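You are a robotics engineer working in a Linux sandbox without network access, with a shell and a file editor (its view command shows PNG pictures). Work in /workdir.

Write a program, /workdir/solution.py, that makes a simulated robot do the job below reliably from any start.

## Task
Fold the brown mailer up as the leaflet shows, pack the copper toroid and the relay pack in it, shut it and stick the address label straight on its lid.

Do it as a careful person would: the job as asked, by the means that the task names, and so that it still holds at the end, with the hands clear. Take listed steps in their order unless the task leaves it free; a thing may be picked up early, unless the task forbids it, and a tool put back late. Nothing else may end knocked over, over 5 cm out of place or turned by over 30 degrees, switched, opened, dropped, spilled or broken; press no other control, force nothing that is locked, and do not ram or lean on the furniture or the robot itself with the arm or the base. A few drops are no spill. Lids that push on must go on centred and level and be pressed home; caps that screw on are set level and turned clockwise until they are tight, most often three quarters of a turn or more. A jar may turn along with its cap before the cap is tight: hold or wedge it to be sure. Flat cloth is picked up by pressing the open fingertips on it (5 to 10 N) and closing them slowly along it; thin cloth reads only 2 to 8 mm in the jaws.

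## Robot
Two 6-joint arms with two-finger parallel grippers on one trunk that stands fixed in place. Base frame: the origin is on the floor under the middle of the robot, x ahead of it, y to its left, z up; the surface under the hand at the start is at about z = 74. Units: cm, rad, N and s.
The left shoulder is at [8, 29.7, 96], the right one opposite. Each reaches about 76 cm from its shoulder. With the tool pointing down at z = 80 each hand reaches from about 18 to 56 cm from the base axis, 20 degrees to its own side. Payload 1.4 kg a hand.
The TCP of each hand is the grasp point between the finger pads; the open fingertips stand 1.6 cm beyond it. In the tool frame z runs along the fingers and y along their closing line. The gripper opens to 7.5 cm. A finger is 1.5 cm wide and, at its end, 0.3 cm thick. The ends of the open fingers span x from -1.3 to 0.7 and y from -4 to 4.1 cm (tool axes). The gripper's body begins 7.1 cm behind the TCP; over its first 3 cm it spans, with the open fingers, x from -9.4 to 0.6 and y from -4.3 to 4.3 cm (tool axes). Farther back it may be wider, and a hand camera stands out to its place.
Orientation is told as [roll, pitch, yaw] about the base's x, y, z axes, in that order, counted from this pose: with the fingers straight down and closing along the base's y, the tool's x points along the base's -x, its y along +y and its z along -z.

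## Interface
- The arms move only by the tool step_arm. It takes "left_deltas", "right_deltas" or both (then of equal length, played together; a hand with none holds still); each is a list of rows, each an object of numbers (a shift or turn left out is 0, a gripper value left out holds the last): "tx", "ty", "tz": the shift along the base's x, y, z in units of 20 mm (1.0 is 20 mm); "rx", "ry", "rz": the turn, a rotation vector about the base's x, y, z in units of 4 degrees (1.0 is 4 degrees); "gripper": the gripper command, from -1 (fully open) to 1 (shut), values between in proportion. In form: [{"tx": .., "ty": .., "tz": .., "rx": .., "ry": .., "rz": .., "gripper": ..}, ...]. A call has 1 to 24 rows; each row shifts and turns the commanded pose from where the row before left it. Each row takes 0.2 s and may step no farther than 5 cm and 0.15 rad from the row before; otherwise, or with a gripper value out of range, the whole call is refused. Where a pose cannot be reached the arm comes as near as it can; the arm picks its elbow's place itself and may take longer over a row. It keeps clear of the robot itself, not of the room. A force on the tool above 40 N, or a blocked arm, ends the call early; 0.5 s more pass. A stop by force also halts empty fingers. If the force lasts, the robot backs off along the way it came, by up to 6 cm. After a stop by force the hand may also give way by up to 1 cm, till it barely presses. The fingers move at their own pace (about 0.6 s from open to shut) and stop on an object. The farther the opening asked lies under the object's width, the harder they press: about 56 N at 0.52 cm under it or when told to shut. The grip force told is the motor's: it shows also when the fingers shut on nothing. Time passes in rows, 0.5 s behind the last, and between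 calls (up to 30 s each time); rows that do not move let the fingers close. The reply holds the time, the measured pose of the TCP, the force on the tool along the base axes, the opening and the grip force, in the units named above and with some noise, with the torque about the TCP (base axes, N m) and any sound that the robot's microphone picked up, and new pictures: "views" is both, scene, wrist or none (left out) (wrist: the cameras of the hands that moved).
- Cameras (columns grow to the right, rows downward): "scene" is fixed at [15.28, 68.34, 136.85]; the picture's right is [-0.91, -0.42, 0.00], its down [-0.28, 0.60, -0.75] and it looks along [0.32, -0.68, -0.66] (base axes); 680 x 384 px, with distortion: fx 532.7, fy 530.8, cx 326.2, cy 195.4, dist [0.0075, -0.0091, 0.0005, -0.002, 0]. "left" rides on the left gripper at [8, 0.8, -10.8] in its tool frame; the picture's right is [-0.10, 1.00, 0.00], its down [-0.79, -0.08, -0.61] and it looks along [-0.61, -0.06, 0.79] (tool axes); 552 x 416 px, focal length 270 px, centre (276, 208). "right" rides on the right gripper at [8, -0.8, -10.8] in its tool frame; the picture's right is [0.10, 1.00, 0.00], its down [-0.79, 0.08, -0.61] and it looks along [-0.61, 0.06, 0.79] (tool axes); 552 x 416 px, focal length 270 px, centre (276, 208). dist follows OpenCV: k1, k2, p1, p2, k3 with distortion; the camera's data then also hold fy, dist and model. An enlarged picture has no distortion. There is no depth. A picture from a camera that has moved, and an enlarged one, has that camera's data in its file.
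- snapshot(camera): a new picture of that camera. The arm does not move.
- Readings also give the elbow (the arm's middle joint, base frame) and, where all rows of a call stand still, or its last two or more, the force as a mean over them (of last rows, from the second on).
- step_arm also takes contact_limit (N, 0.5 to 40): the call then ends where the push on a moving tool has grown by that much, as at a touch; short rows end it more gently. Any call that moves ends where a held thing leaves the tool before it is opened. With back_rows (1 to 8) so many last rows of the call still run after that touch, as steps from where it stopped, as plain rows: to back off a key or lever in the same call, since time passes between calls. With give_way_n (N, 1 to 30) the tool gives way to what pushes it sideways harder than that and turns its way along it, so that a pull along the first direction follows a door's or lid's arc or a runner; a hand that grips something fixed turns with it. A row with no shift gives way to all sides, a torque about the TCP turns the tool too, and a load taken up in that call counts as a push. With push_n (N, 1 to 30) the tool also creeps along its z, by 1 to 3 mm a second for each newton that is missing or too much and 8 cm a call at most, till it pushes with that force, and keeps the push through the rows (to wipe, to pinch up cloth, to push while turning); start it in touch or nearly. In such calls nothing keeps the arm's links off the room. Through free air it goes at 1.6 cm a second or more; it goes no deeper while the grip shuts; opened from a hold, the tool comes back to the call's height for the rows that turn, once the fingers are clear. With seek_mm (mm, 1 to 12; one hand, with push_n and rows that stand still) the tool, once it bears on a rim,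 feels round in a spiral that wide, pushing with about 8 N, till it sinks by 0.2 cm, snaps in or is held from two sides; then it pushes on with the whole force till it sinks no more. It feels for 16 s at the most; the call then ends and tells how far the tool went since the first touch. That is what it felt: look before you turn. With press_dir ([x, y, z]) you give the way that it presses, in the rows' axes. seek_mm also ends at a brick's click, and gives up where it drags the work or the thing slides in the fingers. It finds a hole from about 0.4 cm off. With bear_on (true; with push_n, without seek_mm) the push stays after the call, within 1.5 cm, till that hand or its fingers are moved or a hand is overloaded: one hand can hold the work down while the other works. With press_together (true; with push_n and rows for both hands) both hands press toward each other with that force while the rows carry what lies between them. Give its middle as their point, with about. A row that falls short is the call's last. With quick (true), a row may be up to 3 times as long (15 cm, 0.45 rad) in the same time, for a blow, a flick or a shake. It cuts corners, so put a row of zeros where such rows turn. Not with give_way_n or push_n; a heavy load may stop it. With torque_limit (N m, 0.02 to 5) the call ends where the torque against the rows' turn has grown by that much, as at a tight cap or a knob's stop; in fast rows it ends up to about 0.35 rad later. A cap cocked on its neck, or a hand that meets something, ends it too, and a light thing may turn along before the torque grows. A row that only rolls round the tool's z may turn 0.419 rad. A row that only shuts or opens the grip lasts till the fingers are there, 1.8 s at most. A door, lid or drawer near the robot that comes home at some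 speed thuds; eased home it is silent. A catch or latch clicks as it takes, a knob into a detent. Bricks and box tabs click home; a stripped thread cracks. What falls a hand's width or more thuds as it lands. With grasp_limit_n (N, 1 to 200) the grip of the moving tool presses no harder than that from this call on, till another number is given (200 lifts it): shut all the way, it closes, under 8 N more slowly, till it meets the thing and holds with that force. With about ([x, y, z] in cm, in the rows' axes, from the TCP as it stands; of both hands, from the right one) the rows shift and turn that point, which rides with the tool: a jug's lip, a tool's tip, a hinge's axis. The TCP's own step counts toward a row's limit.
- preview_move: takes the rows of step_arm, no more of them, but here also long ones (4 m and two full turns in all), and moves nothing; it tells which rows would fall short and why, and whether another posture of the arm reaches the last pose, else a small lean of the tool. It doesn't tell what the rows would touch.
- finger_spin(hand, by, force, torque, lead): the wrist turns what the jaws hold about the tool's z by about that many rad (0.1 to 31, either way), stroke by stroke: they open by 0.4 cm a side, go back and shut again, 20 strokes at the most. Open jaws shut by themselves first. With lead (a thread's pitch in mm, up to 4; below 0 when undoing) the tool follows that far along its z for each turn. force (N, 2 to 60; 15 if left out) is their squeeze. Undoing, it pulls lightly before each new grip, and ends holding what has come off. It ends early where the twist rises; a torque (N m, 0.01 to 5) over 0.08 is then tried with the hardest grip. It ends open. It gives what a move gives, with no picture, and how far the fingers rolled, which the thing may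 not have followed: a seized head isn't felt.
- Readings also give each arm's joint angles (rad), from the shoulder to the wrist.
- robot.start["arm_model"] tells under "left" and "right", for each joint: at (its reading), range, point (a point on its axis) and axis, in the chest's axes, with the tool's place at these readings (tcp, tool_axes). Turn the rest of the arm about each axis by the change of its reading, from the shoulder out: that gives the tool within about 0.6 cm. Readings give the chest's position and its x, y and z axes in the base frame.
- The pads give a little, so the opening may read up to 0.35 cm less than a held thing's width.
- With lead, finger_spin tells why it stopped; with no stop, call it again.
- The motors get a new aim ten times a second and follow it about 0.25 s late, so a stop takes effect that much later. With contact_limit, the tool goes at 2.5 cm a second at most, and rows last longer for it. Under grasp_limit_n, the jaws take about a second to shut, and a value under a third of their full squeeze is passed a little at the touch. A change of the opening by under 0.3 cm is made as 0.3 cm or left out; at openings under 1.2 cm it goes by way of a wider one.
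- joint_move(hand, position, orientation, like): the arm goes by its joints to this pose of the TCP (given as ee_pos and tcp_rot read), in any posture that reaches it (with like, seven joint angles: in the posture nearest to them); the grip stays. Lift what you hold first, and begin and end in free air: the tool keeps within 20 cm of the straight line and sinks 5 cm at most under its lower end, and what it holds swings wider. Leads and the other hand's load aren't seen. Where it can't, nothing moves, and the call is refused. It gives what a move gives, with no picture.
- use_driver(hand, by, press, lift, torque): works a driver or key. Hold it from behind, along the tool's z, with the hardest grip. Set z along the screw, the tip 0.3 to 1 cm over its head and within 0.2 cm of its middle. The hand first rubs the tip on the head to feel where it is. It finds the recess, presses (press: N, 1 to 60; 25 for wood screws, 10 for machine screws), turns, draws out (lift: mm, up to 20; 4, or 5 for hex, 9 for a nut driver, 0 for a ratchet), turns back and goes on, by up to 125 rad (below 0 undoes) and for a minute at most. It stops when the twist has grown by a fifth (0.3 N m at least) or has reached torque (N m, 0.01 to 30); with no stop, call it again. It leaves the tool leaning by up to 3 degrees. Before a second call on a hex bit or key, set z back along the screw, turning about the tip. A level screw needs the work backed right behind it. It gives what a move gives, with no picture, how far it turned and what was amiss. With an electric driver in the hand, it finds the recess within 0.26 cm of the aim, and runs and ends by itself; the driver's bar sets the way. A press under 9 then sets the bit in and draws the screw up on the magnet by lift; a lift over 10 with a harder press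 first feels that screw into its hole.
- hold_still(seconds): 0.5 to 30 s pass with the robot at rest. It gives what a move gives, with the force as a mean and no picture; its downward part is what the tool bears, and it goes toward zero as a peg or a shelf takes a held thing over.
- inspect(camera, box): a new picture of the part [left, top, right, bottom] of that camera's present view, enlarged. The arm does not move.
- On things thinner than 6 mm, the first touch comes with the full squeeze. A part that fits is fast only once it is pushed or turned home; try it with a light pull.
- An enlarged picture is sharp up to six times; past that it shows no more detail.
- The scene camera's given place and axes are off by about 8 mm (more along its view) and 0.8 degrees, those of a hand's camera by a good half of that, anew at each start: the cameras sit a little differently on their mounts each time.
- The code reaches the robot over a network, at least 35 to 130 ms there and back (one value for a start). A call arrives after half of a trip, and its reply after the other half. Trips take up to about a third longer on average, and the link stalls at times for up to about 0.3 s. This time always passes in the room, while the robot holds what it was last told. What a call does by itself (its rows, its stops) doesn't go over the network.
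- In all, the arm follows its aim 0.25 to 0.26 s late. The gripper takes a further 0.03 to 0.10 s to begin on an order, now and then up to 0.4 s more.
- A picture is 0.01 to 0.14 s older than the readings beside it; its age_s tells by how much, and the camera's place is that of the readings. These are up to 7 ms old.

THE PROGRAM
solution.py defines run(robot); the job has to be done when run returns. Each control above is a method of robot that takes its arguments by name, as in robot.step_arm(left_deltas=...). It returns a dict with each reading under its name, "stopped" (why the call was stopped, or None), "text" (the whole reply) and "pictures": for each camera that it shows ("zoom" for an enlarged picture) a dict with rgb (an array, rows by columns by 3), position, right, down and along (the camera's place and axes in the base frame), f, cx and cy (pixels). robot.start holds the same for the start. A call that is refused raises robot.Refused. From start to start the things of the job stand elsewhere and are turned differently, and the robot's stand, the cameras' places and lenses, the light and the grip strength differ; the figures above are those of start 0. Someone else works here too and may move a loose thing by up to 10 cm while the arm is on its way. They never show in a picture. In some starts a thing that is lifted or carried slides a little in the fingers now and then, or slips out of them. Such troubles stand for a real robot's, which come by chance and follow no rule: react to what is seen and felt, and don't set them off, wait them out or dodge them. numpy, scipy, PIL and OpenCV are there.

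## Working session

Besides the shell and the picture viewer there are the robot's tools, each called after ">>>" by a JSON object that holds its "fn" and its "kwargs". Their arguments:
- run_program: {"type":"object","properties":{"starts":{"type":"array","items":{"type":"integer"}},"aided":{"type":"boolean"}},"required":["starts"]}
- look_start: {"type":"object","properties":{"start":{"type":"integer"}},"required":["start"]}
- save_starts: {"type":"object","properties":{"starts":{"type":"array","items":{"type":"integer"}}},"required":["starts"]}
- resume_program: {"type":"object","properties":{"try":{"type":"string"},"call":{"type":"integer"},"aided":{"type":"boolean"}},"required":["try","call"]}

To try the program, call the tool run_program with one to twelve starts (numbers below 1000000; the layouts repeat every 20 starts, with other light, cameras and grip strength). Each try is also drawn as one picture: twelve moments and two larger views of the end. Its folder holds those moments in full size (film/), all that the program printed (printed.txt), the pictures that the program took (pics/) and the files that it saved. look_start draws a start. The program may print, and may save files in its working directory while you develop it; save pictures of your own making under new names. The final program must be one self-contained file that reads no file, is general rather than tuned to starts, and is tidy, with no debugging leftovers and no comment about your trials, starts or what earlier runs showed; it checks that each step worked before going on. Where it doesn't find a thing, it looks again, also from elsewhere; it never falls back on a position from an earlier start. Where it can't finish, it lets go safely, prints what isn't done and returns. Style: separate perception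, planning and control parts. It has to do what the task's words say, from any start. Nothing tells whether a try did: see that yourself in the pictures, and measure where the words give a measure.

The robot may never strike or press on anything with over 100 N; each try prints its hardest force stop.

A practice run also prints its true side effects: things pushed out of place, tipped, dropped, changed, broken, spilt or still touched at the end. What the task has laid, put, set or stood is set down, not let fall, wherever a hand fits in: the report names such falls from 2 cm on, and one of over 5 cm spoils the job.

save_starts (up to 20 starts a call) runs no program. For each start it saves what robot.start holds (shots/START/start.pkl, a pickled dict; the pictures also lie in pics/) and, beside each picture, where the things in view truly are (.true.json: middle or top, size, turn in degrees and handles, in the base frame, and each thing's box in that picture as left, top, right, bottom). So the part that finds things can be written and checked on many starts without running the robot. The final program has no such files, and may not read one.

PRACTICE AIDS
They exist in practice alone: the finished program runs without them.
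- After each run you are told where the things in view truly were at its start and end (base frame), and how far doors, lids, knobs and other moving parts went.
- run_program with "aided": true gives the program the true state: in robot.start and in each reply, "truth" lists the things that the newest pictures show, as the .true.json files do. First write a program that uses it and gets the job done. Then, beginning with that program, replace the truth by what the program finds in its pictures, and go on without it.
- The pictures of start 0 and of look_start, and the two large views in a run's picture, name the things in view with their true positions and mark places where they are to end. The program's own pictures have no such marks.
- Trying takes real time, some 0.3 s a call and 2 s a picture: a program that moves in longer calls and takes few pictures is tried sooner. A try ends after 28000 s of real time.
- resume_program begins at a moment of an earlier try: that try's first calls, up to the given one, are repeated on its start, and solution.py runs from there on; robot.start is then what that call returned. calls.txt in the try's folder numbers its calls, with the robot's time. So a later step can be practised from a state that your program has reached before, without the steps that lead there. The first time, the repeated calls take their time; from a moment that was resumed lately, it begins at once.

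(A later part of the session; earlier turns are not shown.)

```bash
cd /workdir && sed -n '/^16[0-9] /p;/^17[0-5] /p' runs/134_start105/log.txt | cut -c1-200; sed -n '/^class Step/,/^class Pinch/p;/^class Press/,/^class Fold/p;/^class BaseTilt/,$p' src/35_strokes.py
```

```text
160 280.9 r2 [33.62, 5.27, 78.19] w0.26 f[-4.5, -0.2, 11.8] | [44.49, -5.61, 77.95] w0.00 f[0.8, -0.8, 2.5]
162 283.4 r8 [33.64, 5.26, 78.18] w0.26 f[-3.1, 0.3, 10.7] | [44.67, -6.12, 75.94] w0.00 f[-4.4, 0.4, 18.7]
163 286.9 l14 [40.45, 5.15, 84.21] w0.26 f[-14.1, -0.1, 0.3] | [44.72, -6.07, 75.96] w0.00 f[-2.9, 0.1, 19.0]
164 295.5 hold_still [40.5, 5.16, 84.22] w0.26 f[-13.1, -0.8, -0.3] | [44.73, -6.07, 75.96] w0.00 f[-2.3, 0.2, 19.3]
166 297.6 l7 [36.48, 5.08, 82.16] w0.26 f[8.5, 0.7, -4.0] | [44.72, -6.09, 75.94] w0.00 f[-2.8, -0.6, 18.7]
167 299.5 r6 [36.44, 5.07, 82.23] w0.26 f[6.6, 0.2, -2.5] | [45.18, -5.62, 79.3] w0.00 f[-1.9, -0.1, -3.8]
168 301.5 l7 [34.05, 4.92, 78.56] w0.26 f[4.7, -0.4, -4.6] | [45.22, -5.62, 79.34] w0.00 f[-1.3, -0.3, -3.4]
169 302.9 l4 [33.59, 4.72, 78.57] w4.97 f[-0.5, 1.5, -2.3] | [45.24, -5.64, 79.36] w0.00 f[-0.1, 0.6, -4.1]
170 304.4 l4 [32.91, 9.19, 81.46] w4.97 f[4.1, -3.1, -2.5] | [45.26, -5.63, 79.39] w0.00 f[-0.5, 0.1, -4.0]
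171 308.1 l14r14 [37.33, 14.16, 98.31] w0.23 f[1.5, 0.4, -3.2] | [37.81, -11.83, 98.71] w0.00 f[4.4, 2.6, 2.3]
175 314.4 l5r5 [47.59, 15.74, 98.23] w0.23 f[-10.1, -0.3, -3.4] | [48.63, -10.12, 98.69] w0.00 f[-10.0, -0.9, -4.5]
class Step:
    """One row's aim for one hand: the tool's pose, the opening, and a force to push with at a point of the tool."""

    def __init__(self, target, width=None, force=None, at=(0, 0, TIP)):
        self.target, self.width, self.force, self.at = target, width, force, at

    def within(self, frame):
        return Step(frame @ self.target, self.width, None if self.force is None else frame[:3, :3] @ self.force, self.at)


def raised(tool, height):
    return pose(height * Z) @ tool


class Edge:
    """A spot on the outer edge of a panel that lies on the table, and the arc on which it rises."""

    def __init__(self, name, spot):
        _, point, self.axis, _ = PANELS[name]
        self.name, self.out = name, np.cross(Z, self.axis)
        self.moment = CREASE_MOMENT * np.ptp(PANELS[name][3] @ self.axis)
        self.length = (vec(*spot, 0) - point) @ self.out
        self.hinge = vec(*spot, CARD / 2) - self.length * self.out

    def direction(self, angle):
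        return self.out * math.cos(angle) + Z * math.sin(angle)


class Pinch:
class Press:
    """Holds the mailer down with the shut fingertips."""

    def __init__(self, axes, point, force=PRESS, width=0.0, touched=()):
        lowest = tip_corner(axes, -Z) * [1, abs(axes[2, 1]) > 0.05, 1]
        self.tool, self.force, self.width, self.touched = placed(axes, point, lowest), -Z * force, width, touched
        self.approach = raised(self.tool, 2)

    def taking(self):
        return [Step(raised(self.tool, 1))] + touch_down(self.tool, -self.force[2])

    def loosening(self):
        return []

    def leaving(self):
        return [Step(self.tool, force=-Z * press) for press in (5, 0)] + [Step(raised(self.tool, z)) for z in (0.5, 1.5, 3)]


def leaning_axes(side, near, out, back, turn):
    """Tool axes that lean by so many degrees toward two directions, the camera being turned from the second toward the first."""
    return aimed(Z + side * math.tan(rad(out)) + near * math.tan(rad(back)), near * math.cos(rad(turn)) + side * math.sin(rad(turn)))


def presses(hand, points, frame, height=CARD, force=PRESS, touched=()):
    """Ways for one hand to press on one of these points, the more upright ones first."""
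    side = frame[:3, :3].T @ Y * -SIDES[hand]
    near = frame[:3, :3].T @ -X
    leans = [(15, 15), (25, 0), (25, 25), (5, 30), (25, -15), (38, 0), (35, 25), (15, 40), (38, -20), (48, 0), (45, 30),
             (54, 0), (54, 25)]
    axes = [leaning_axes(side, near, *lean, turn) for lean in leans for turn in (45, 0, 90)]
    return [Press(a, vec(*point, height), force, 0.0, touched) for point in points for a in axes]


class Grip:
    """Holds the mailer by the faces of a panel."""

    width = 5.0

    def __init__(self, tool, touched, first, force=5, reach_in=5.0):
        """`first` is the pose in which the panel is taken."""
        self.tool, self.touched, self.first, self.force, self.reach_in = tool, touched, first, -Z * force, reach_in
        self.approach = self.first @ pose(-reach_in * Z)

    def taking(self):
        return ([Step(blend(self.approach, self.first, share)) for share in (0.2, 0.5, 0.76, 1, 1)]
                + [Step(self.first, 0)] * 4 + self.setting())

    def setting(self):
        return [Step(blend(self.first, self.tool, share), force=self.force) for share in np.linspace(0.2, 1, 5)]

    def loosening(self):
        return [Step(self.tool, 0, self.force * 0.3)] + [Step(self.tool, self.width)] * 2

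    def leaving(self):
        return [Step(self.tool @ pose(-Z * self.reach_in * k)) for k in (0.2, 0.6, 1)]


class FrontGrip(Grip):
    """Holds the mailer by its front wall, and sets that wall upright."""

    def __init__(self, hand, angles, along, slant, height=2.8, width=5.0):
        side, self.hand, self.width, self.wall = SIDES[hand] * X, hand, width, angles["front"]
        flat = placed(aimed(-Y + side * math.tan(rad(slant)), side), vec(0, -HALF_WIDTH - height, CARD / 2) + along * side, (0, 0, TIP))
        upright, first = (panel_poses({"front": wall})["front"] @ flat for wall in (rad(89), self.wall))
        super().__init__(upright, ("front",), first, 9)

    def lifting(self, tilts):
        """Steps that tilt the mailer about its back edge by so many degrees."""
        return [Step(tilted(rad(tilt)) @ self.tool) for tilt in tilts]

    def rocking(self, tilts):
        """Steps that tilt the mailer about its edge on this hand's side by so many degrees."""
        s = SIDES[self.hand]
        return [Step(turn_about(s * HALF_LENGTH * X, s * rad(tilt) * Y) @ self.tool) for tilt in tilts]


def front_grips(hand, angles):
    return [FrontGrip(hand, angles, along, slant) for slant in (28, 38) for along in (4.4, 3.2)]


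class Fold:
class BaseTilt:
    """Starts the crease of the flat back wall: one hand presses that wall down, the other tilts the base up by the front wall."""

    def __init__(self, grip, tilt):
        self.hand, self.grip, self.tilt, self.hold = grip.hand, grip, tilt, None

    def fits(self, room, frame, angles):
        holder, tilts = OTHER[self.hand], np.linspace(0, self.tilt, 4)
        stroke = [Step(self.grip.approach, self.grip.width)] + self.grip.lifting(tilts)
        if not room.allows(self.hand, [step.within(frame) for step in stroke], None):
            return False
        states = [{**angles, "front": rad(89), "tilt": tilt, "back": tilt} for tilt in rad(tilts)]
        spots = [(u * SIDES[holder], 6.3) for u in (6.5, 10.5)]
        self.hold = choose_hold(room, holder, frame, presses(holder, spots, frame), stroke, states)
        return self.hold is not None


def base_tilts(angles):
    return [BaseTilt(FrontGrip(hand, angles, *grip), tilt)
            for tilt in (56, 50) for grip in ((4.4, 38), (3.4, 48, 3.3), (2.6, 57, 3.7)) for hand in HANDS]


class Together:
    """Strokes of several kinds that must all have room; of each kind the first that has is chosen."""

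    def __init__(self, *kinds):
        self.kinds, self.chosen = kinds, []

    def fits(self, room, frame, angles):
        found = (fitting(room, frame, ways, angles) for ways in self.kinds)
        self.chosen = list(itertools.takewhile(bool, found))
        return len(self.chosen) == len(self.kinds)


def pinches(hands):
    """The ways to raise the flat front wall, the preferred ones first."""
    return [Pinch(Edge("front", (along * SIDES[hand], -10.2)), hand, SIDES[hand] * X, slant, roll)
            for roll in (30, 25) for hand in hands for slant in (0, 8, 15) for along in (3.5, 7)]


def front_folds():
    """The ways to fold the raised front wall over."""
    return [Fold(Edge("front", (along * s, -10.2)), hand, s * X, slant, lean, [(-2 * s, 2.6), (-4 * s, 2.6)])
            for lean in (0, -10) for slant in (12, 22, 30) for along in (5.5, 7.5) for hand, s in SIDES.items()]


def touch_down(tool, press, at=(0, 0, TIP)):
    """Steps that bring the fingertips down on a spot and press."""
    return [Step(raised(tool, z)) for z in (0.5, 0.15)] + [Step(tool, force=-Z * press * k, at=at) for k in (0.3, 0.65, 1, 1)]
```

```bash
cd /workdir && cat src/40_control.py; ls runs/134_start105/s1[5-7]*
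```

```text
# ---------------------------------------------------------------- control

JOINT_FRICTION = rad([0.42, 0.45, 0.5, 0.88, 1.0, 0.9])  # how far each joint trails its command without a load
LOAD_FRICTION = vec(0.15, 0.16, 0.165, 0.06, 0.1, 0.1)  # the share of its load that adds to that
SAG = 0.04  # the share of the arm's weight that the motors leave uncarried
JOINT_DELAY = vec(0, 0, 0, 0.9, 0.9, 0.8)  # rows by which the wrist follows later than the arm


class Arm:
    """One arm: turns true tool poses into commands, with its errors and friction allowed for."""

    def __init__(self, start, hand, belief):
        self.hand, self.belief = hand, belief
        self.kinematics = Kinematics(start, hand)
        self.drive, self.trim, self.lead = np.zeros((3, 6))
        self.width, self.lost = OPEN, False
        self.read(start)
        self.command = self.reading
        self.aim = self.q
        self.mount = inv(self.reading) @ Picture(start["pictures"][hand], hand).read

    def read(self, reply):
        self.reading = read_pose(reply, self.hand)
        self.q = self.kinematics.solve(self.reading, self.kinematics.angles(reply))[0]
        self.opening = reply[self.hand + "_grip_width"]

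    def forget_command(self):
        self.command, self.aim = self.reading, self.q

    def basis(self, q):
        return error_basis(self.kinematics, q, self.drive)

    def true_pose(self, q):
        return twisted(self.kinematics.chain(q)[0], self.belief.arm_error(self.hand, self.basis(q)))

    @property
    def tool(self):
        return self.true_pose(self.q)

    @property
    def goal(self):
        return self.true_pose(self.aim)

    def shortfalls(self):
        """By how much each joint's error keeps the two fingertips from their aims."""
        tool, points, axes = self.kinematics.chain(self.q)
        tips = apply(tool, [[0, s * self.width / 2, TIP] for s in (-1, 1)])
        return np.hstack([np.cross(axes, tip - points) for tip in tips]) * (self.aim - self.q)[:, None] / math.sqrt(2)

    @property
    def miss(self):
        return np.linalg.norm(self.shortfalls().sum(0))

    def weight(self, q):
        """By how much the arm's own weight would bend its joints."""
        return -100 * gravity_torques(*self.kinematics.chain(q)) / self.kinematics.STIFFNESS

    def joints_for(self, target, seed):
        """Joint readings at which the tool is truly at the target, and the miss in cm."""
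        q = seed
        for _ in range(2):
            error = self.belief.arm_error(self.hand, self.basis(q))
            q, miss = self.kinematics.solve(twisted(target, -error), q)
        return q, miss

    def correct(self):
        """Sets the leads so that the joints that are most to blame take out part of the last move's error."""
        error, shares = self.aim - self.q, self.shortfalls()
        off = shares @ unit(shares.sum(0)) > max(0.04, self.miss / 4)
        onward = np.clip(self.trim + 0.6 * error, -rad(1), rad(1))
        backward = -0.3 * np.sign(error) * (JOINT_FRICTION + LOAD_FRICTION * np.abs(self.weight(self.aim)))
        self.trim = np.where(off, np.where(error * self.drive > 0, onward, backward), self.trim)
        self.drive = np.where(off, np.sign(error), self.drive)

    def course(self, path):
        """The joint angles from the present aim through a list of steps."""
        angles = [self.aim]
        for step in path:
            q, miss = self.joints_for(step.target, angles[-1])
            if miss > 0.3:
                raise Trouble(f"out of the {self.hand} arm's reach")
            angles.append(q)
        return angles

    def rows(self, path, angles):
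        """The commands for a list of steps and their course, and one more in which the wrist comes to rest."""
        moves = np.diff(angles + angles[-1:] * 2, axis=0)
        ahead = JOINT_DELAY * (moves[:-1] + moves[1:]) / 2
        ahead[0] += JOINT_DELAY * moves[0] / 2
        rows = []
        for step, q, extra in zip(path + path[-1:], angles[1:] + angles[-1:], ahead):
            self.width = self.width if step.width is None else step.width
            rows.append(self.row(q, step.force, step.at, extra))
        return rows

    def row(self, q, force=None, at=None, ahead=0.0):
        """The next command on the way to these joint angles, while pushing with a force."""
        lead = np.zeros(6) if force is None else self.kinematics.lead(q, force, at)
        drive = np.clip(self.drive + (q - self.aim + 0.2 * (lead - self.lead)) / rad(0.05), -1, 1)
        self.trim = np.where(drive * self.drive > 0, self.trim, 0) * np.exp(-np.abs(q - self.aim) / rad(15))
        self.drive, self.aim, self.lead = drive, q, lead
        weight = self.weight(q)
        friction = JOINT_FRICTION + LOAD_FRICTION * np.abs(weight + lead)
        q = q + 0.92 * drive * friction + SAG * weight + self.trim + lead + ahead
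        target = self.kinematics.chain(np.clip(q, *(self.kinematics.limits + [0.004, -0.004]).T))[0]
        distance, angle = gap(self.command, target)
        target = blend(self.command, target, min(1.0, 4.9 / max(distance, 1e-9), 0.148 / max(angle, 1e-9)))
        shift = (target[:3, 3] - self.command[:3, 3]) / 2
        turn = deg(rotvec(target[:3, :3] @ self.command[:3, :3].T)) / 4
        self.command = target
        row = dict(zip(("tx", "ty", "tz", "rx", "ry", "rz"), map(float, np.r_[shift, turn])))
        row["gripper"] = float(np.clip(1 - 2 * self.width / OPEN, -1, 1))
        return row


class Rig:
    """The robot: both arms and the cameras."""

    def __init__(self, robot):
        self.robot, self.belief = robot, Belief()
        self.arms = {hand: Arm(robot.start, hand, self.belief) for hand in HANDS}
        self.room = Room({hand: arm.kinematics for hand, arm in self.arms.items()}, self.belief)
        self.reply, self.clicks = robot.start, 0

    def send(self, rows, **options):
        """One call; returns the number of rows that were played."""
        self.reply = self.robot.step_arm(**{hand + "_deltas": r for hand, r in rows.items()}, **options)
        for arm in self.arms.values():
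            arm.read(self.reply)
        self.clicks += "click" in str(self.reply.get("heard"))
        stop = self.reply["stopped"]
        for hand in rows if stop else ():
            self.arms[hand].forget_command()
        if "out of reach" in self.reply["text"]:
            for hand in rows:
                self.arms[hand].lost = True
            self.room.caution = min(self.room.caution + 0.4, 1.6)
            raise Trouble("a move fell short")
        if not stop:
            return len(next(iter(rows.values())))
        if "left the tool" not in stop:
            raise Trouble("a hand was stopped")
        row = re.search(r"row (\d+)", stop)
        return int(row[1]) if row else 1

    def play(self, paths, **options):
        """Plays lists of steps, one for each hand, together."""
        first, count = 0, max(map(len, paths.values()))
        while first < count:
            part = range(first, min(first + 23, count))
            steps = {hand: [path[min(i, len(path) - 1)] for i in part] for hand, path in paths.items()}
            courses = {hand: self.arms[hand].course(path) for hand, path in steps.items()}
            played = self.send({hand: self.arms[hand].rows(steps[hand], courses[hand]) for hand in paths}, **options)
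            first += min(played, len(part)) if not self.reply["stopped"] else max(1, min(played, len(part)) - 1)

    def grip(self, hand, width, limit=200):
        """Moves only the fingers, with a limit to their force, and waits for them."""
        self.arms[hand].width = width
        self.send({hand: [{"gripper": 1 - 2 * width / OPEN}] * 2}, grasp_limit_n=limit)

    def reset_command(self, hand):
        """In free air: has the robot take the hand's present pose for its command."""
        self.reply = self.robot.joint_move(hand=hand, position=self.reply[hand + "_ee_pos"], orientation=self.reply[hand + "_tcp_rot"],
                                           like=self.reply[hand + "_joint angles"])
        self.arms[hand].forget_command()
        self.arms[hand].read(self.reply)
        self.arms[hand].lost = False

    def line(self, start, end, speed=2.5, **step):
        distance, angle = gap(start, end)
        count = max(1, math.ceil(max(distance / speed, angle / min(0.1, speed * 0.06))))
        return [Step(blend(start, end, (i + 1) / count), **step) for i in range(count)]

    def go(self, speed=2.5, width=None, force=None, rest=0, **targets):
        """Straight moves of one or both hands."""
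        self.play({hand: self.line(self.arms[hand].goal, target, speed, width=width, force=force)
                   + [Step(target, width, force)] * rest for hand, target in targets.items()})

    def follow(self, stages, hands, widths):
        """Moves these hands through a list of poses; the fingers move on the way."""
        self.play({hand: [Step(stage[hand], widths.get(hand) if index >= len(stages) // 3 else None) for index, stage in enumerate(stages)]
                   for hand in hands})

    def rise(self, hand, height):
        now = {other: self.room.postures(other, arm.goal).q for other, arm in self.arms.items()}
        self.follow(sweep(self.room, [now, {**now, hand: lifted(self.room, hand, self.arms[hand].goal, height)}], 3.5, 0.11), [hand], {})

    def travel(self, widths=None, **targets):
        """Takes one or both hands through free air to these poses."""
        for hand in targets:
            if self.arms[hand].lost:
                self.reset_command(hand)
        card = apply(self.belief.box, mailer_points(self.belief.angles))
        jaws = {hand: (arm.width, (widths or {}).get(hand, arm.width)) for hand, arm in self.arms.items()}
        if any(self.room.postures(hand, tool).margin < 0 for hand, tool in targets.items()):
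            raise Trouble("a place is out of reach")
        stages = plan_route(self.room, {hand: arm.goal for hand, arm in self.arms.items()}, targets, jaws, card)
        self.follow(stages, [hand for hand in HANDS if hand in targets or hand in (widths or {})], widths or {})

    def settle(self, *hands, within=0.12, tries=4):
        """In free air: corrects the hands until their fingertips are where they were sent."""
        for _ in range(tries):
            arms = [self.arms[hand] for hand in hands if self.arms[hand].miss > within]
            if not arms:
                break
            for arm in arms:
                arm.correct()
            self.send({arm.hand: [arm.row(arm.aim) for _ in range(2)] for arm in arms})

    def wrap_picture(self, data, source):
        picture = Picture(data, source)
        joints = [arm.kinematics.chain(arm.q)[1] for hand, arm in self.arms.items() if hand != source]
        picture.sleeves = np.vstack([np.linspace(points[i], points[i + 1], 12) for points in joints for i in (1, 2)])
        if source != "scene":
            arm = self.arms[source]
            picture.tool, picture.basis, picture.mount = arm.reading, arm.basis(arm.q), arm.mount
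            picture.opening = arm.opening
        self.belief.place_camera(picture)
        return picture

    def picture(self, source, box=None):
        if box is None:
            return self.wrap_picture(self.robot.snapshot(camera=source)["pictures"][source], source)
        reply = self.robot.inspect(camera=source, box=[int(v) for v in box])
        return self.wrap_picture(reply["pictures"]["zoom"], source)
runs/134_start105/s154_obs_left.jpg
runs/134_start105/s154_obs_right.jpg
runs/134_start105/s154_obs_scene.jpg
runs/134_start105/s157_look_left.jpg
runs/134_start105/s161_look_right.jpg
runs/134_start105/s165_tilted.jpg
```

```bash
cd /workdir && ls runs/134_start105/film/ runs/134_start105/*.jpg | tail -32; cat mont.py
```

```text
runs/134_start105/s112_look_left.jpg
runs/134_start105/s121_rolled.jpg
runs/134_start105/s127_obs_left.jpg
runs/134_start105/s127_obs_right.jpg
runs/134_start105/s127_obs_scene.jpg
runs/134_start105/s140_obs_left.jpg
runs/134_start105/s140_obs_right.jpg
runs/134_start105/s140_obs_scene.jpg
runs/134_start105/s144_look_left.jpg
runs/134_start105/s154_obs_left.jpg
runs/134_start105/s154_obs_right.jpg
runs/134_start105/s154_obs_scene.jpg
runs/134_start105/s157_look_left.jpg
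runs/134_start105/s161_look_right.jpg
runs/134_start105/s165_tilted.jpg
runs/134_start105/s187_trouble.jpg
runs/134_start105/s198_trouble.jpg
runs/134_start105/s201_trouble.jpg

runs/134_start105/film/:
00_0s.png
01_21s.png
02_46s.png
03_73s.png
04_90s.png
05_110s.png
06_136s.png
07_164s.png
08_199s.png
09_250s.png
10_314s.png
11_362s.png
import sys,cv2,numpy as np
# usage: mont.py out ncols width files...
out,nc,w=sys.argv[1],int(sys.argv[2]),int(sys.argv[3])
ims=[]
for f in sys.argv[4:]:
    im=cv2.imread(f)
    if im is None: continue
    s=w/im.shape[1]; im=cv2.resize(im,None,fx=s,fy=s,interpolation=cv2.INTER_AREA if s<1 else cv2.INTER_CUBIC)
    cv2.putText(im,f.split('/')[-1][:-4],(4,14),0,0.45,(255,0,255),1); ims.append(im)
rows=[]
for i in range(0,len(ims),nc):
    r=ims[i:i+nc]; h=max(x.shape[0] for x in r)
    R=np.zeros((h,w*nc,3),np.uint8)
    for j,x in enumerate(r): R[:x.shape[0],j*w:j*w+x.shape[1]]=x[:,:w]
    rows.append(R)
cv2.imwrite(out,np.vstack(rows),[1,90])
```

View /workdir/runs/134_start105/film.png

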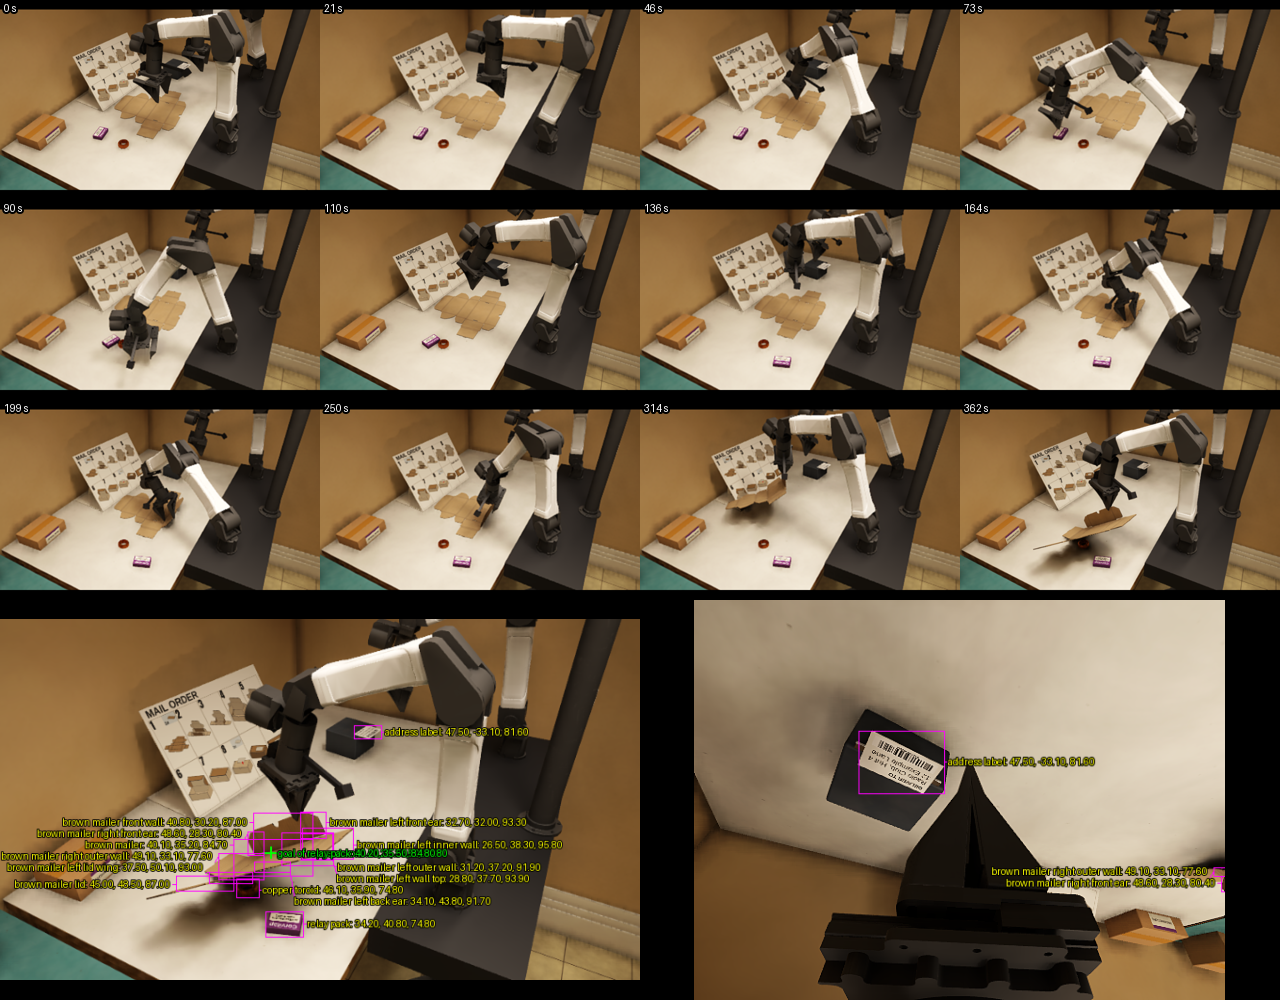

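```bash
cd /workdir && grep -h TILT runs/133_start*/out.txt | head -10 | cut -c1-150; echo; grep -h -A6 'TASK back' runs/133_start114/out.txt | grep -E 'obs|rolled|TASK' | cut -c1-160| head -20; sed -n '/^class Push/,/^def back_ear/p' src/36_pushes.py
```

```text
  look[127] box [ 38.1   2.5 -86.4] err [-0.3  0.1 -0.4] TILT 2 back=2/5 rfe=-1/1
  look[157] box [ 30.2  -2.7 -92.3] err [0.3 0.4 0.7] TILT 1 rfe=0/2
  look[200] box [ 37.9   0.1 -91.7] err [ 0.3 -0.7 -0.7] TILT 1 
  look[228] box [ 38.5  -2.6 -96.9] err [-1.2  0.1  0.1] TILT 1 back=1/4 lid=1/-1
  look[399] box [ 37.8  -2.5 -95.3] err [ 4.6 -4.9 13.7] TILT 26 lo=0/2 lt=0/-2
  look[203] box [ 36.2 -10.5 -91.6] err [0.9 0.8 1.4] TILT 1 ri=0/-5!!
  look[585] box [ 37.2  -0.5 -93.9] err [-0.1  1.2  0.1] TILT 2 lt=83/89!! li=96/89!! ri=101/89!!
  look[204] box [ 38.    6.2 -93.2] err [-0.5  0.4 -0.2] TILT 2 back=2/5 ri=0/-4
  look[407] box [ 37.7   3.2 -93.4] err [-1.   0.3 -0.4] TILT 1 lt=0/-3 rt=76/89!! ri=102/89!!
  look[530] box [ 37.6   3.  -93.4] err [-0.4 -0.1 -0.4] TILT 1 tuck=-6/1!! lt=83/88!! li=96/89!! rt=76/89!! ri=102/89!!

TASK back call 113 t 184 real 206 cpu 21
TASK back call 138 t 226 real 251 cpu 25
TASK back call 156 t 260 real 287 cpu 29
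class Push:
    """Turns panels by pushing on the outside of one of them with a finger, while the other hand holds the mailer."""

    GAIN, CORRECTIONS = 1.2, 2  # N for each cm that the finger trails, and how often that is made up at a stage

    def __init__(self, hand, panel, angles, stages, returns, holds, finger=0, touched=(), reach_in=4.5):
        """`returns` are the stages on the way back; `finger` picks one of the open fingers by its side of the tool;
        `touched` are further panels that the fingers may touch; `holds` gives the other hand's choices for a frame."""
        self.hand, self.panel, self.rest, self.stages, self.returns = hand, panel, angles, stages, returns
        self.holds, self.finger, self.touched, self.hold, self.reach_in = holds, finger, [panel, *touched], None, reach_in

    def tip(self, stage):
        return vec(0, self.finger * stage.width / 2, TIP)

    def angles(self, stage):
        return {**self.rest, **{name: rad(angle) for name, angle in stage.angles.items()}}

    def normal(self, stage):
        return panel_poses(self.angles(stage))[self.panel][:3, 2]

    def step(self, stage, more=np.zeros(3)):
        """The step at which the finger lies against the panel, by its tip or by its face."""
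        panel = panel_poses(self.angles(stage))[self.panel]
        tool = placed(stage.axes, apply(panel, vec(*stage.spot, 0)), self.tip(stage))
        sides = [self.finger] if stage.width else (-1, 1)
        surface = np.vstack([(FINGER_SURFACE + Y * stage.width / 2) * [1, side, 1] for side in sides])
        local = apply(inv(panel) @ tool, surface)
        through = np.where(inside_polygon(PANELS[self.panel][3], local), local[:, 2], -np.inf)
        first = np.argmax(through)
        return Step(pose(-panel[:3, 2] * (through[first] + stage.off)) @ tool, stage.width,
                    panel[:3, :3] @ self.force(stage) + more, surface[first])

    def force(self, stage):
        """The finger's force, in the axes of the flat blank."""
        return stage.force * Z

    def between(self, a, b, stride=0.9):
        """The stages after a up to b, one for each row."""
        stages = (a, a.toward(b, 0.5), b)
        tools = [self.step(stage).target for stage in stages]
        tips = [apply(tool, self.tip(stage)) for tool, stage in zip(tools, stages)]
        count = math.ceil(max(np.linalg.norm(np.diff(tips, axis=0), axis=1).sum() / stride, gap(tools[0], tools[2])[1] / 0.07, 1))
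        return [a.toward(b, (i + 1) / count) for i in range(count)]

    def drawn_back(self, stage, share=1.0):
        return self.step(stage).target @ pose(-Z * self.reach_in * share)

    def fits(self, room, frame, _):
        """Whether both hands have room with the mailer in this frame; chooses the holding hand's pose."""
        stages = self.stages[:1] + [a.toward(b, share) for a, b in zip(self.stages, self.stages[1:]) for share in (0.5, 1)]
        stroke = [self.step(stage) for stage in stages]
        ends = [Step(self.drawn_back(stage), stage.width) for stage in (self.stages[0], self.returns[-1])]
        if not room.allows(self.hand, [step.within(frame) for step in stroke + ends], None):
            return False
        states = [self.angles(stage) for stage in stages]
        others = [name for name in PANEL_NAMES if name not in self.touched]
        for state, step in zip(states, stroke):
            postures = room.postures(self.hand, frame @ step.target, step.width)
            if (card_gap(postures, standing_card(frame, [state], self.touched), slice(None)) < 0.2
                    or card_gap(postures, standing_card(frame, [state], others), slice(FINGER_BALLS, None)) < 0.3):
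                return False
        if self.holds is None:
            return True
        self.hold = choose_hold(room, OTHER[self.hand], frame, self.holds(frame), stroke + ends,
                                states + [self.angles(self.returns[-1])])
        return self.hold is not None


class Swing(Push):
    """Turns a panel that is gripped by its faces; the stages give the tool's axes in the flat blank."""

    def step(self, stage, more=np.zeros(3)):
        panel = panel_poses(self.angles(stage))[self.panel]
        return Step(panel @ placed(stage.axes, vec(*stage.spot, CARD / 2), (0, 0, TIP)), stage.width, more)


def pressing(hand, points):
    return lambda frame: presses(hand, points, frame)


def among(holds):
    return lambda _: holds


def card_gap(postures, card, balls):
    """Least distance from some of a hand's balls to these points of card."""
    return (cKDTree(card).query(postures.centres[balls])[0] - postures.radii[balls]).min() if len(card) else np.inf


def back_wall_pushes(angles, end):
    """The ways to lift the back wall over by the side edge of the tuck."""
    start = deg(angles["back"])
    for lean, back in ((48, 20), (48, 35), (48, 45)):
        for hand, s in SIDES.items():
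            stage = lambda wall, force, off=0.0: Stage(
                {"back": wall, "lid": 9 * force, "tuck": 2 * force}, (5.6 * s, 21),
                leaning(s * lean, np.interp(wall, [20, 80], [back, 0]), -Y), force, off)
            stages = [stage(start, 0, np.interp(start, [7, 14], [0, 1.5]))]
            stages += [stage(wall, 0.9) for wall in np.linspace(start + 12, end, math.ceil((end - start) / 30))]
            anchors = [(-u * s, -2.5) for u in (12, 13.5, 16.5)] + [(-7 * s, -2), (-7.8 * s, -3)] * (end < 90)
            yield Push(hand, "tuck", angles, stages, [stage(0.56 * end, 0, 0.8)], pressing(OTHER[hand], anchors))


def front_wall_raisings(hands, angles):
    """The ways to fold the front wall over, and before that to raise it if it is too flat to get behind."""
    return [Together(front_folds()) if angles["front"] > rad(15) else Together(front_folds(), pinches(hands))]


def back_wall_uprightings(angles):
    """The ways to hold the back wall against its ears' stop, so that it stays nearly upright."""
    for push in back_wall_pushes(angles, 97):
        push.returns[0].angles["back"] = 84
        yield push


def wall_creases(angles):
    """The ways to press the raised back wall as far over as it goes, so that it will stay upright."""
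    for lean, back, u in ((52, -14, 0), (58, -14, 0), (52, -20, 2)):
        for hand, s in SIDES.items():
            stage = lambda wall, force, off=0.0: Stage({"back": wall, "lid": 3 * force}, (u * s, 13.2),
                                                       leaning(s * lean, np.interp(wall, [75, 105, 145], [back, 0, 8]), -Y), force, off)
            stages = [stage(deg(angles["back"]), 0, 1.5), stage(105, 0.6), stage(130, 1.2), stage(143, 3.5)]
            yield Push(hand, "lid", angles, stages, [stage(110, 0), stage(84, 0, 1)],
                       pressing(OTHER[hand], [(-u * s, -2.5) for u in (12, 13.5, 16.5)]), touched=["tuck"])


def back_ear_pushes(side, angles, end=152):
```

```bash
cd /workdir && python3 mont.py v/a.jpg 3 520 runs/134_start105/s165_tilted.jpg runs/134_start111/s*_tilted.jpg runs/134_start107/s*_tilted.jpg; cat src/32_routes.py
```

```text
def rest_pose(hand, height=94.0):
    """A place for a hand that has nothing to do."""
    side = -SIDES[hand]
    return pose((36, 30 * side, height), aimed(Z - 0.2 * X, -X + 0.3 * side * Y))


def sweep(room, route, stride, turn):
    """Tool poses of both hands on the way through a list of joint angles, in steps of a given size."""
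    stages = []
    for start, end in zip(route, route[1:]):
        poses = lambda share: {hand: room.kinematics[hand].chain(start[hand] + share * (end[hand] - start[hand]))[0] for hand in HANDS}
        coarse = [poses(share) for share in np.linspace(0, 1, 5)]
        steps = np.array([gap(a[hand], b[hand]) for a, b in zip(coarse, coarse[1:]) for hand in HANDS]) / [stride, turn]
        count = max(1, math.ceil(4 * steps.max()))
        stages += [poses((i + 1) / count) for i in range(count)]
    return stages


def lifted(room, hand, tool, height):
    """Joint angles with the fingertips at least so high, as nearly over the given pose as the arm can."""
    rise = max(0.0, height - apply(tool, [0, 0, TIP])[2])
    inward = unit((room.kinematics[hand].points[0] - tool[:3, 3]) * [1, 1, 0])
    tilts = [turn_about(tool[:3, 3], np.cross(Z, inward) * rad(tilt)) @ tool for tilt in (0, 10, 20, 30, 40)]
    postures = room.postures(hand, [raised(option, rise) for option in tilts])
    return postures.q[np.argmax(postures.margin > rad(4))]


def plan_route(room, now, targets, widths, card):
    """Poses for both hands, row by row, from the present ones to the targets, clear of everything and slower where
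    room is scant; `widths` are their openings at the start and at the end."""
    goals = {**now, **targets}
    joints = lambda tools: {hand: room.postures(hand, tools[hand]).q for hand in HANDS}
    rests = joints({hand: rest_pose(hand) for hand in HANDS})
    top = max([card[:, 2].max()] + [TABLE_Z + 2]) + 2.5

    def candidates(now, goals):
        start, end = joints(now), joints(goals)
        yield [start, end]
        for height in (top, top + 4, top + 9):
            up, over = ({hand: lifted(room, hand, tools[hand], height) if hand in targets else start[hand]
                         for hand in HANDS} for tools in (now, goals))
            yield [start, up, end]
            yield [start, over, end]
            yield [start, up, over, end]
            for hand in targets if len(targets) == 2 else ():
                yield [start, up, {**up, hand: over[hand]}, over, end]
            yield [start, up, {**up, **{hand: rests[hand] for hand in targets}}, over, end]

    def routes():
        """The plain ways first, then those on which a hand leaves or arrives along its fingers."""
        yield from candidates(now, goals)
        for back in (7, 13):
            for hand in targets:
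                away, before = ({**tools, hand: tools[hand] @ pose(-back * Z)} for tools in (now, goals))
                yield from (route + [joints(goals)] for route in candidates(now, before))
                yield from ([joints(now)] + route for route in candidates(away, goals))

    def leeways(tools):
        shares = np.linspace(0, 1, len(tools))
        postures = {hand: room.postures(hand, [stage[hand] for stage in tools], np.interp(shares, [0.3, 0.6], widths[hand])) for hand in HANDS}
        apart = clearance(postures["left"].centres, postures["right"].centres, postures["left"].radii)
        return np.array([room.leeway(hand, postures[hand], card) for hand in targets] + [apart - 0.5])

    def shortfall(route):
        lacks = np.maximum(needed[:, None] - leeways(sweep(room, route, 2.0, 0.15)), 0)
        return lacks.max() + 0.03 * lacks.sum()

    def bent(route, lack):
        """The route with its corners shifted at random, for as long as that gives more room."""
        random = np.random.default_rng(0)
        route = route[:1] + [{hand: a[hand] + (b[hand] - a[hand]) * share for hand in HANDS} for a, b in zip(route, route[1:]) for share in (0.5, 1)]
        for _ in range(500):
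            trial, hand, first = list(route), random.choice(list(targets)), random.integers(1, len(route) - 1)
            shift = random.normal(0, rad(random.choice([3, 8])), 6)
            for i in range(first, min(first + random.integers(1, 4), len(route) - 1)):
                trial[i] = {**route[i], hand: route[i][hand] + shift}
            lack, route = min((lack, route), (shortfall(trial), trial), key=lambda pair: pair[0])
            if lack < 0.05:
                break
        return lack, route

    needed, best = np.minimum(leeways([now, goals]).min(1) - 0.15, 1.5), (np.inf, None)
    for route in routes():
        best = min(best, (shortfall(route), route), key=lambda pair: pair[0])
        if best[0] == 0:
            break
    lack, route = best if best[0] < 0.15 else bent(best[1], best[0])
    if lack > 0.8:
        raise Trouble("no clear way for the hands")
    stages = sweep(room, route, 1.2, 0.037)
    paces, rows = 1 + np.digitize(minimum_filter1d(leeways(stages).min(0), 5), [2, 3.5]), [-1]
    while rows[-1] < len(stages) - 1:
        rows.append(min(rows[-1] + paces[rows[-1] + 1], len(stages) - 1))
    return [stages[row] for row in rows[1:]]


def standing_card(frame, states, without=()):
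    """Points of the panels that stand clear of the table, for each of these sets of hinge angles."""
    points = np.vstack([mailer_points(angles, [name for name in PANEL_NAMES if name not in without]) for angles in states])
    return apply(frame, points[points[:, 2] > 0.6])


def choose_hold(room, hand, frame, holds, stroke, states):
    """The first of these holds that leaves room for the other hand's stroke and for the panels it moves, or None."""
    tools, touched = np.array([hold.tool for hold in holds]), holds[0].touched
    tilt = max(state.get("tilt", 0) for state in states) * isinstance(holds[0], FrontGrip)
    states = [{**state, "tilt": 0.0} for state in states] if tilt else states
    postures = room.postures(hand, frame @ np.stack([tools, [hold.approach for hold in holds]], 1), holds[0].width)
    fit = room.leeway(hand, postures, standing_card(frame, [states[0], states[-1]], touched)).min(1) > 0.6
    fit &= room.leeway(hand, room.postures(hand, frame @ tools), standing_card(frame, states, touched)) > 0.6
    fit &= room.leeway(hand, room.postures(hand, frame @ tilted(tilt) @ tools)) > 0.6
    worker = room.commanded(OTHER[hand], [step.within(frame) for step in stroke])
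    for index in np.flatnonzero(fit):
        if clearance(postures.centres[index, :, None], worker.centres, worker.radii).min() > ARM_GAP:
            pushing = room.commanded(hand, [Step(holds[index].tool, force=holds[index].force).within(frame)])
            if min(room.body_leeway(hand, pushing).min() - 0.4, clearance(pushing.centres, worker.centres, worker.radii).min() - ARM_GAP) > room.caution:
                return holds[index]
    return None
```

View /workdir/v/a.jpg

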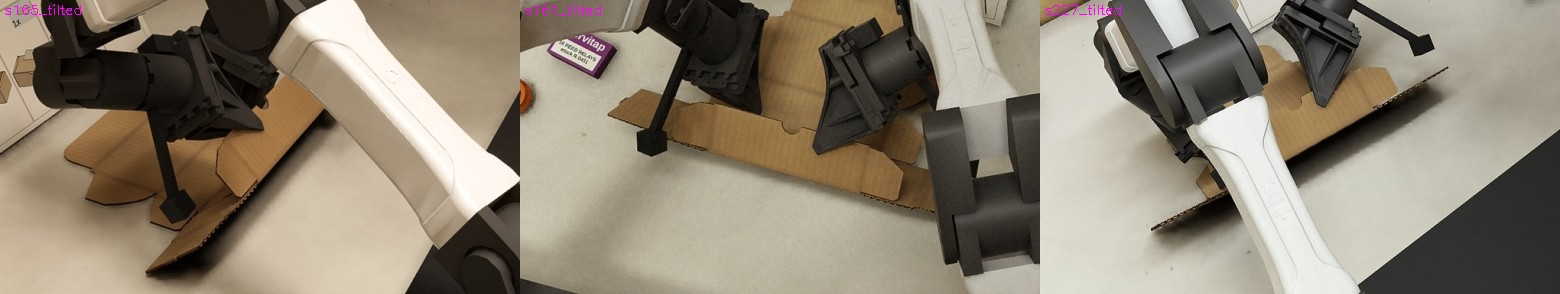

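```bash
cd /workdir && grep -hE 'obs.* back=(1[0-9]|2[0-9]|3[0-9]|4[0-9])/' runs/13[0-3]_start*/out.txt | head -20 | cut -c1-150; ls runs/134_start105/pics | tail -30; grep -n -E '^(16[89]|17[0-4])' runs/134_start105/calls.txt | cut -c1-200
```

```text
211_zoom.json
211_zoom.png
212_left.json
212_left.png
213_right.json
213_right.png
216_zoom.json
216_zoom.png
217_left.json
217_left.png
218_right.json
218_right.png
219_zoom.json
219_zoom.png
223_zoom.json
223_zoom.png
224_left.json
224_left.png
225_right.json
225_right.png
228_zoom.json
228_zoom.png
229_left.json
229_left.png
230_right.json
230_right.png
231_zoom.json
231_zoom.png
234_zoom.json
234_zoom.png
168:168 301.5 s step_arm
169:169 302.9 s step_arm
170:170 304.4 s step_arm
171:171 308.1 s step_arm
172:172 308.2 s inspect
173:173 308.3 s snapshot
174:174 308.4 s snapshot
```

```bash
cd /workdir && for s in 114 85 95 83; do sed -n '/TASK back/,/TASK.*ear/p' runs/133_start$s/out.txt | grep -E 'obs|rolled|TASK|pinched|catch' | cut -c1-150 | head -14; echo; done; grep -h 'back=' runs/12*_start*/out.txt | grep -E 'obs' | grep -E 'back=([1-4][0-9])/' | head
```

```text
TASK back call 113 t 184 real 206 cpu 21
     catch[120] r tip [10.2  6.2  0.4] w 6.90 f [4.4, 2.8, 19.1] attempt 0 press 15.9 squeeze 12.5 
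  obs[138] box [ 38.1   2.1 -88.1] err [-0.5 -0.1 -0.1] front=80/79 lfe=-1/1 ro=0/3
TASK back call 138 t 226 real 251 cpu 25
  obs[156] box [ 38.    2.1 -88. ] err [-0.5 -0.1  0. ] front=80/81 rfe=-1/1
TASK back call 156 t 260 real 287 cpu 29
  obs[176] box [ 37.9   2.  -87.8] err [-0.5 -0.2  0.2] front=80/81
TASK right back ear call 176 t 322 real 372 cpu 42

TASK back call 174 t 278 real 316 cpu 31
  obs[187] box [ 37.9   0.3 -91.3] err [ 0.3 -0.6 -0.3] front=81/80 ri=0/2
     catch[194] r tip [10.1  6.3  0.1] w 7.20 f [3.8, 3.2, 17.9] attempt 0 press 17.0 squeeze 11.2 
  obs[215] box [ 38.5  -0.2 -97.1] err [ 0.3 -0.5 -1.1] front=81/81
TASK back call 215 t 346 real 404 cpu 39
  obs[232] box [ 38.4  -0.3 -97.2] err [ 0.2 -0.6 -1.2] front=81/81
TASK back call 232 t 380 real 446 cpu 43
  obs[252] box [ 38.3  -0.3 -97.3] err [ 0.2 -0.7 -1.3] front=81/82
TASK right back ear call 252 t 442 real 534 cpu 55

TASK back call 165 t 264 real 277 cpu 23
     catch[176] r tip [9.9 6.1 0.7] w 4.97 f [-2.0, 2.1, 15.0] attempt 0 press 12.6 squeeze 0.0 
back: the fingers did not catch the edge
     trouble:  ['fold_back', 'raise_back_wall', 'catch_edge']
  obs[186] box [ 36.4 -10.  -89.8] err [0.9 1.1 1.2] front=80/79 rt=0/3 ri=0/-5!!
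TASK back call 186 t 291 real 309 cpu 27
     catch[197] r tip [10.   6.6  0.7] w 6.45 f [2.0, -0.7, 16.0] attempt 1 press 12.6 squeeze 14.6 
  obs[217] box [ 36.6 -10.4 -95.5] err [0.8 1.1 1.5] ri=0/-6!!
TASK back call 217 t 340 real 367 cpu 31
  obs[234] box [ 36.5 -10.4 -95.7] err [0.7 1.1 1.3] front=80/79 ri=0/-6!!
TASK back call 234 t 374 real 406 cpu 35
  obs[254] box [ 36.5 -10.2 -95.9] err [0.8 1.1 1.1] front=80/81 rt=0/3 ri=0/-6!!
TASK right back ear call 254 t 436 real 495 cpu 48

TASK back call 80 t 119 real 134 cpu 14
  obs[92] box [ 34.8  -4.8 -89.5] err [1.4 2.3 3.5] 
  obs[102] box [ 34.4  -5.3 -90.9] err [1.  1.8 2.1] lfe=0/3
TASK back call 102 t 148 real 172 cpu 21
  obs[112] box [ 34.4  -5.3 -90.9] err [1.  1.8 2.1] lfe=0/3
TASK back call 112 t 162 real 195 cpu 26
  obs[122] box [ 34.4  -5.3 -90.9] err [1.  1.8 2.1] lfe=0/3
TASK back call 122 t 176 real 215 cpu 31
  obs[132] box [ 34.4  -5.3 -90.9] err [1.  1.8 2.1] lfe=0/3
TASK back call 132 t 190 real 237 cpu 36
  obs[142] box [ 34.4  -5.3 -90.9] err [1.  1.8 2.1] 
TASK back call 142 t 204 real 257 cpu 40
  obs[152] box [ 34.4  -5.3 -90.9] err [1.  1.8 2.1] 
TASK back call 152 t 217 real 275 cpu 45
```

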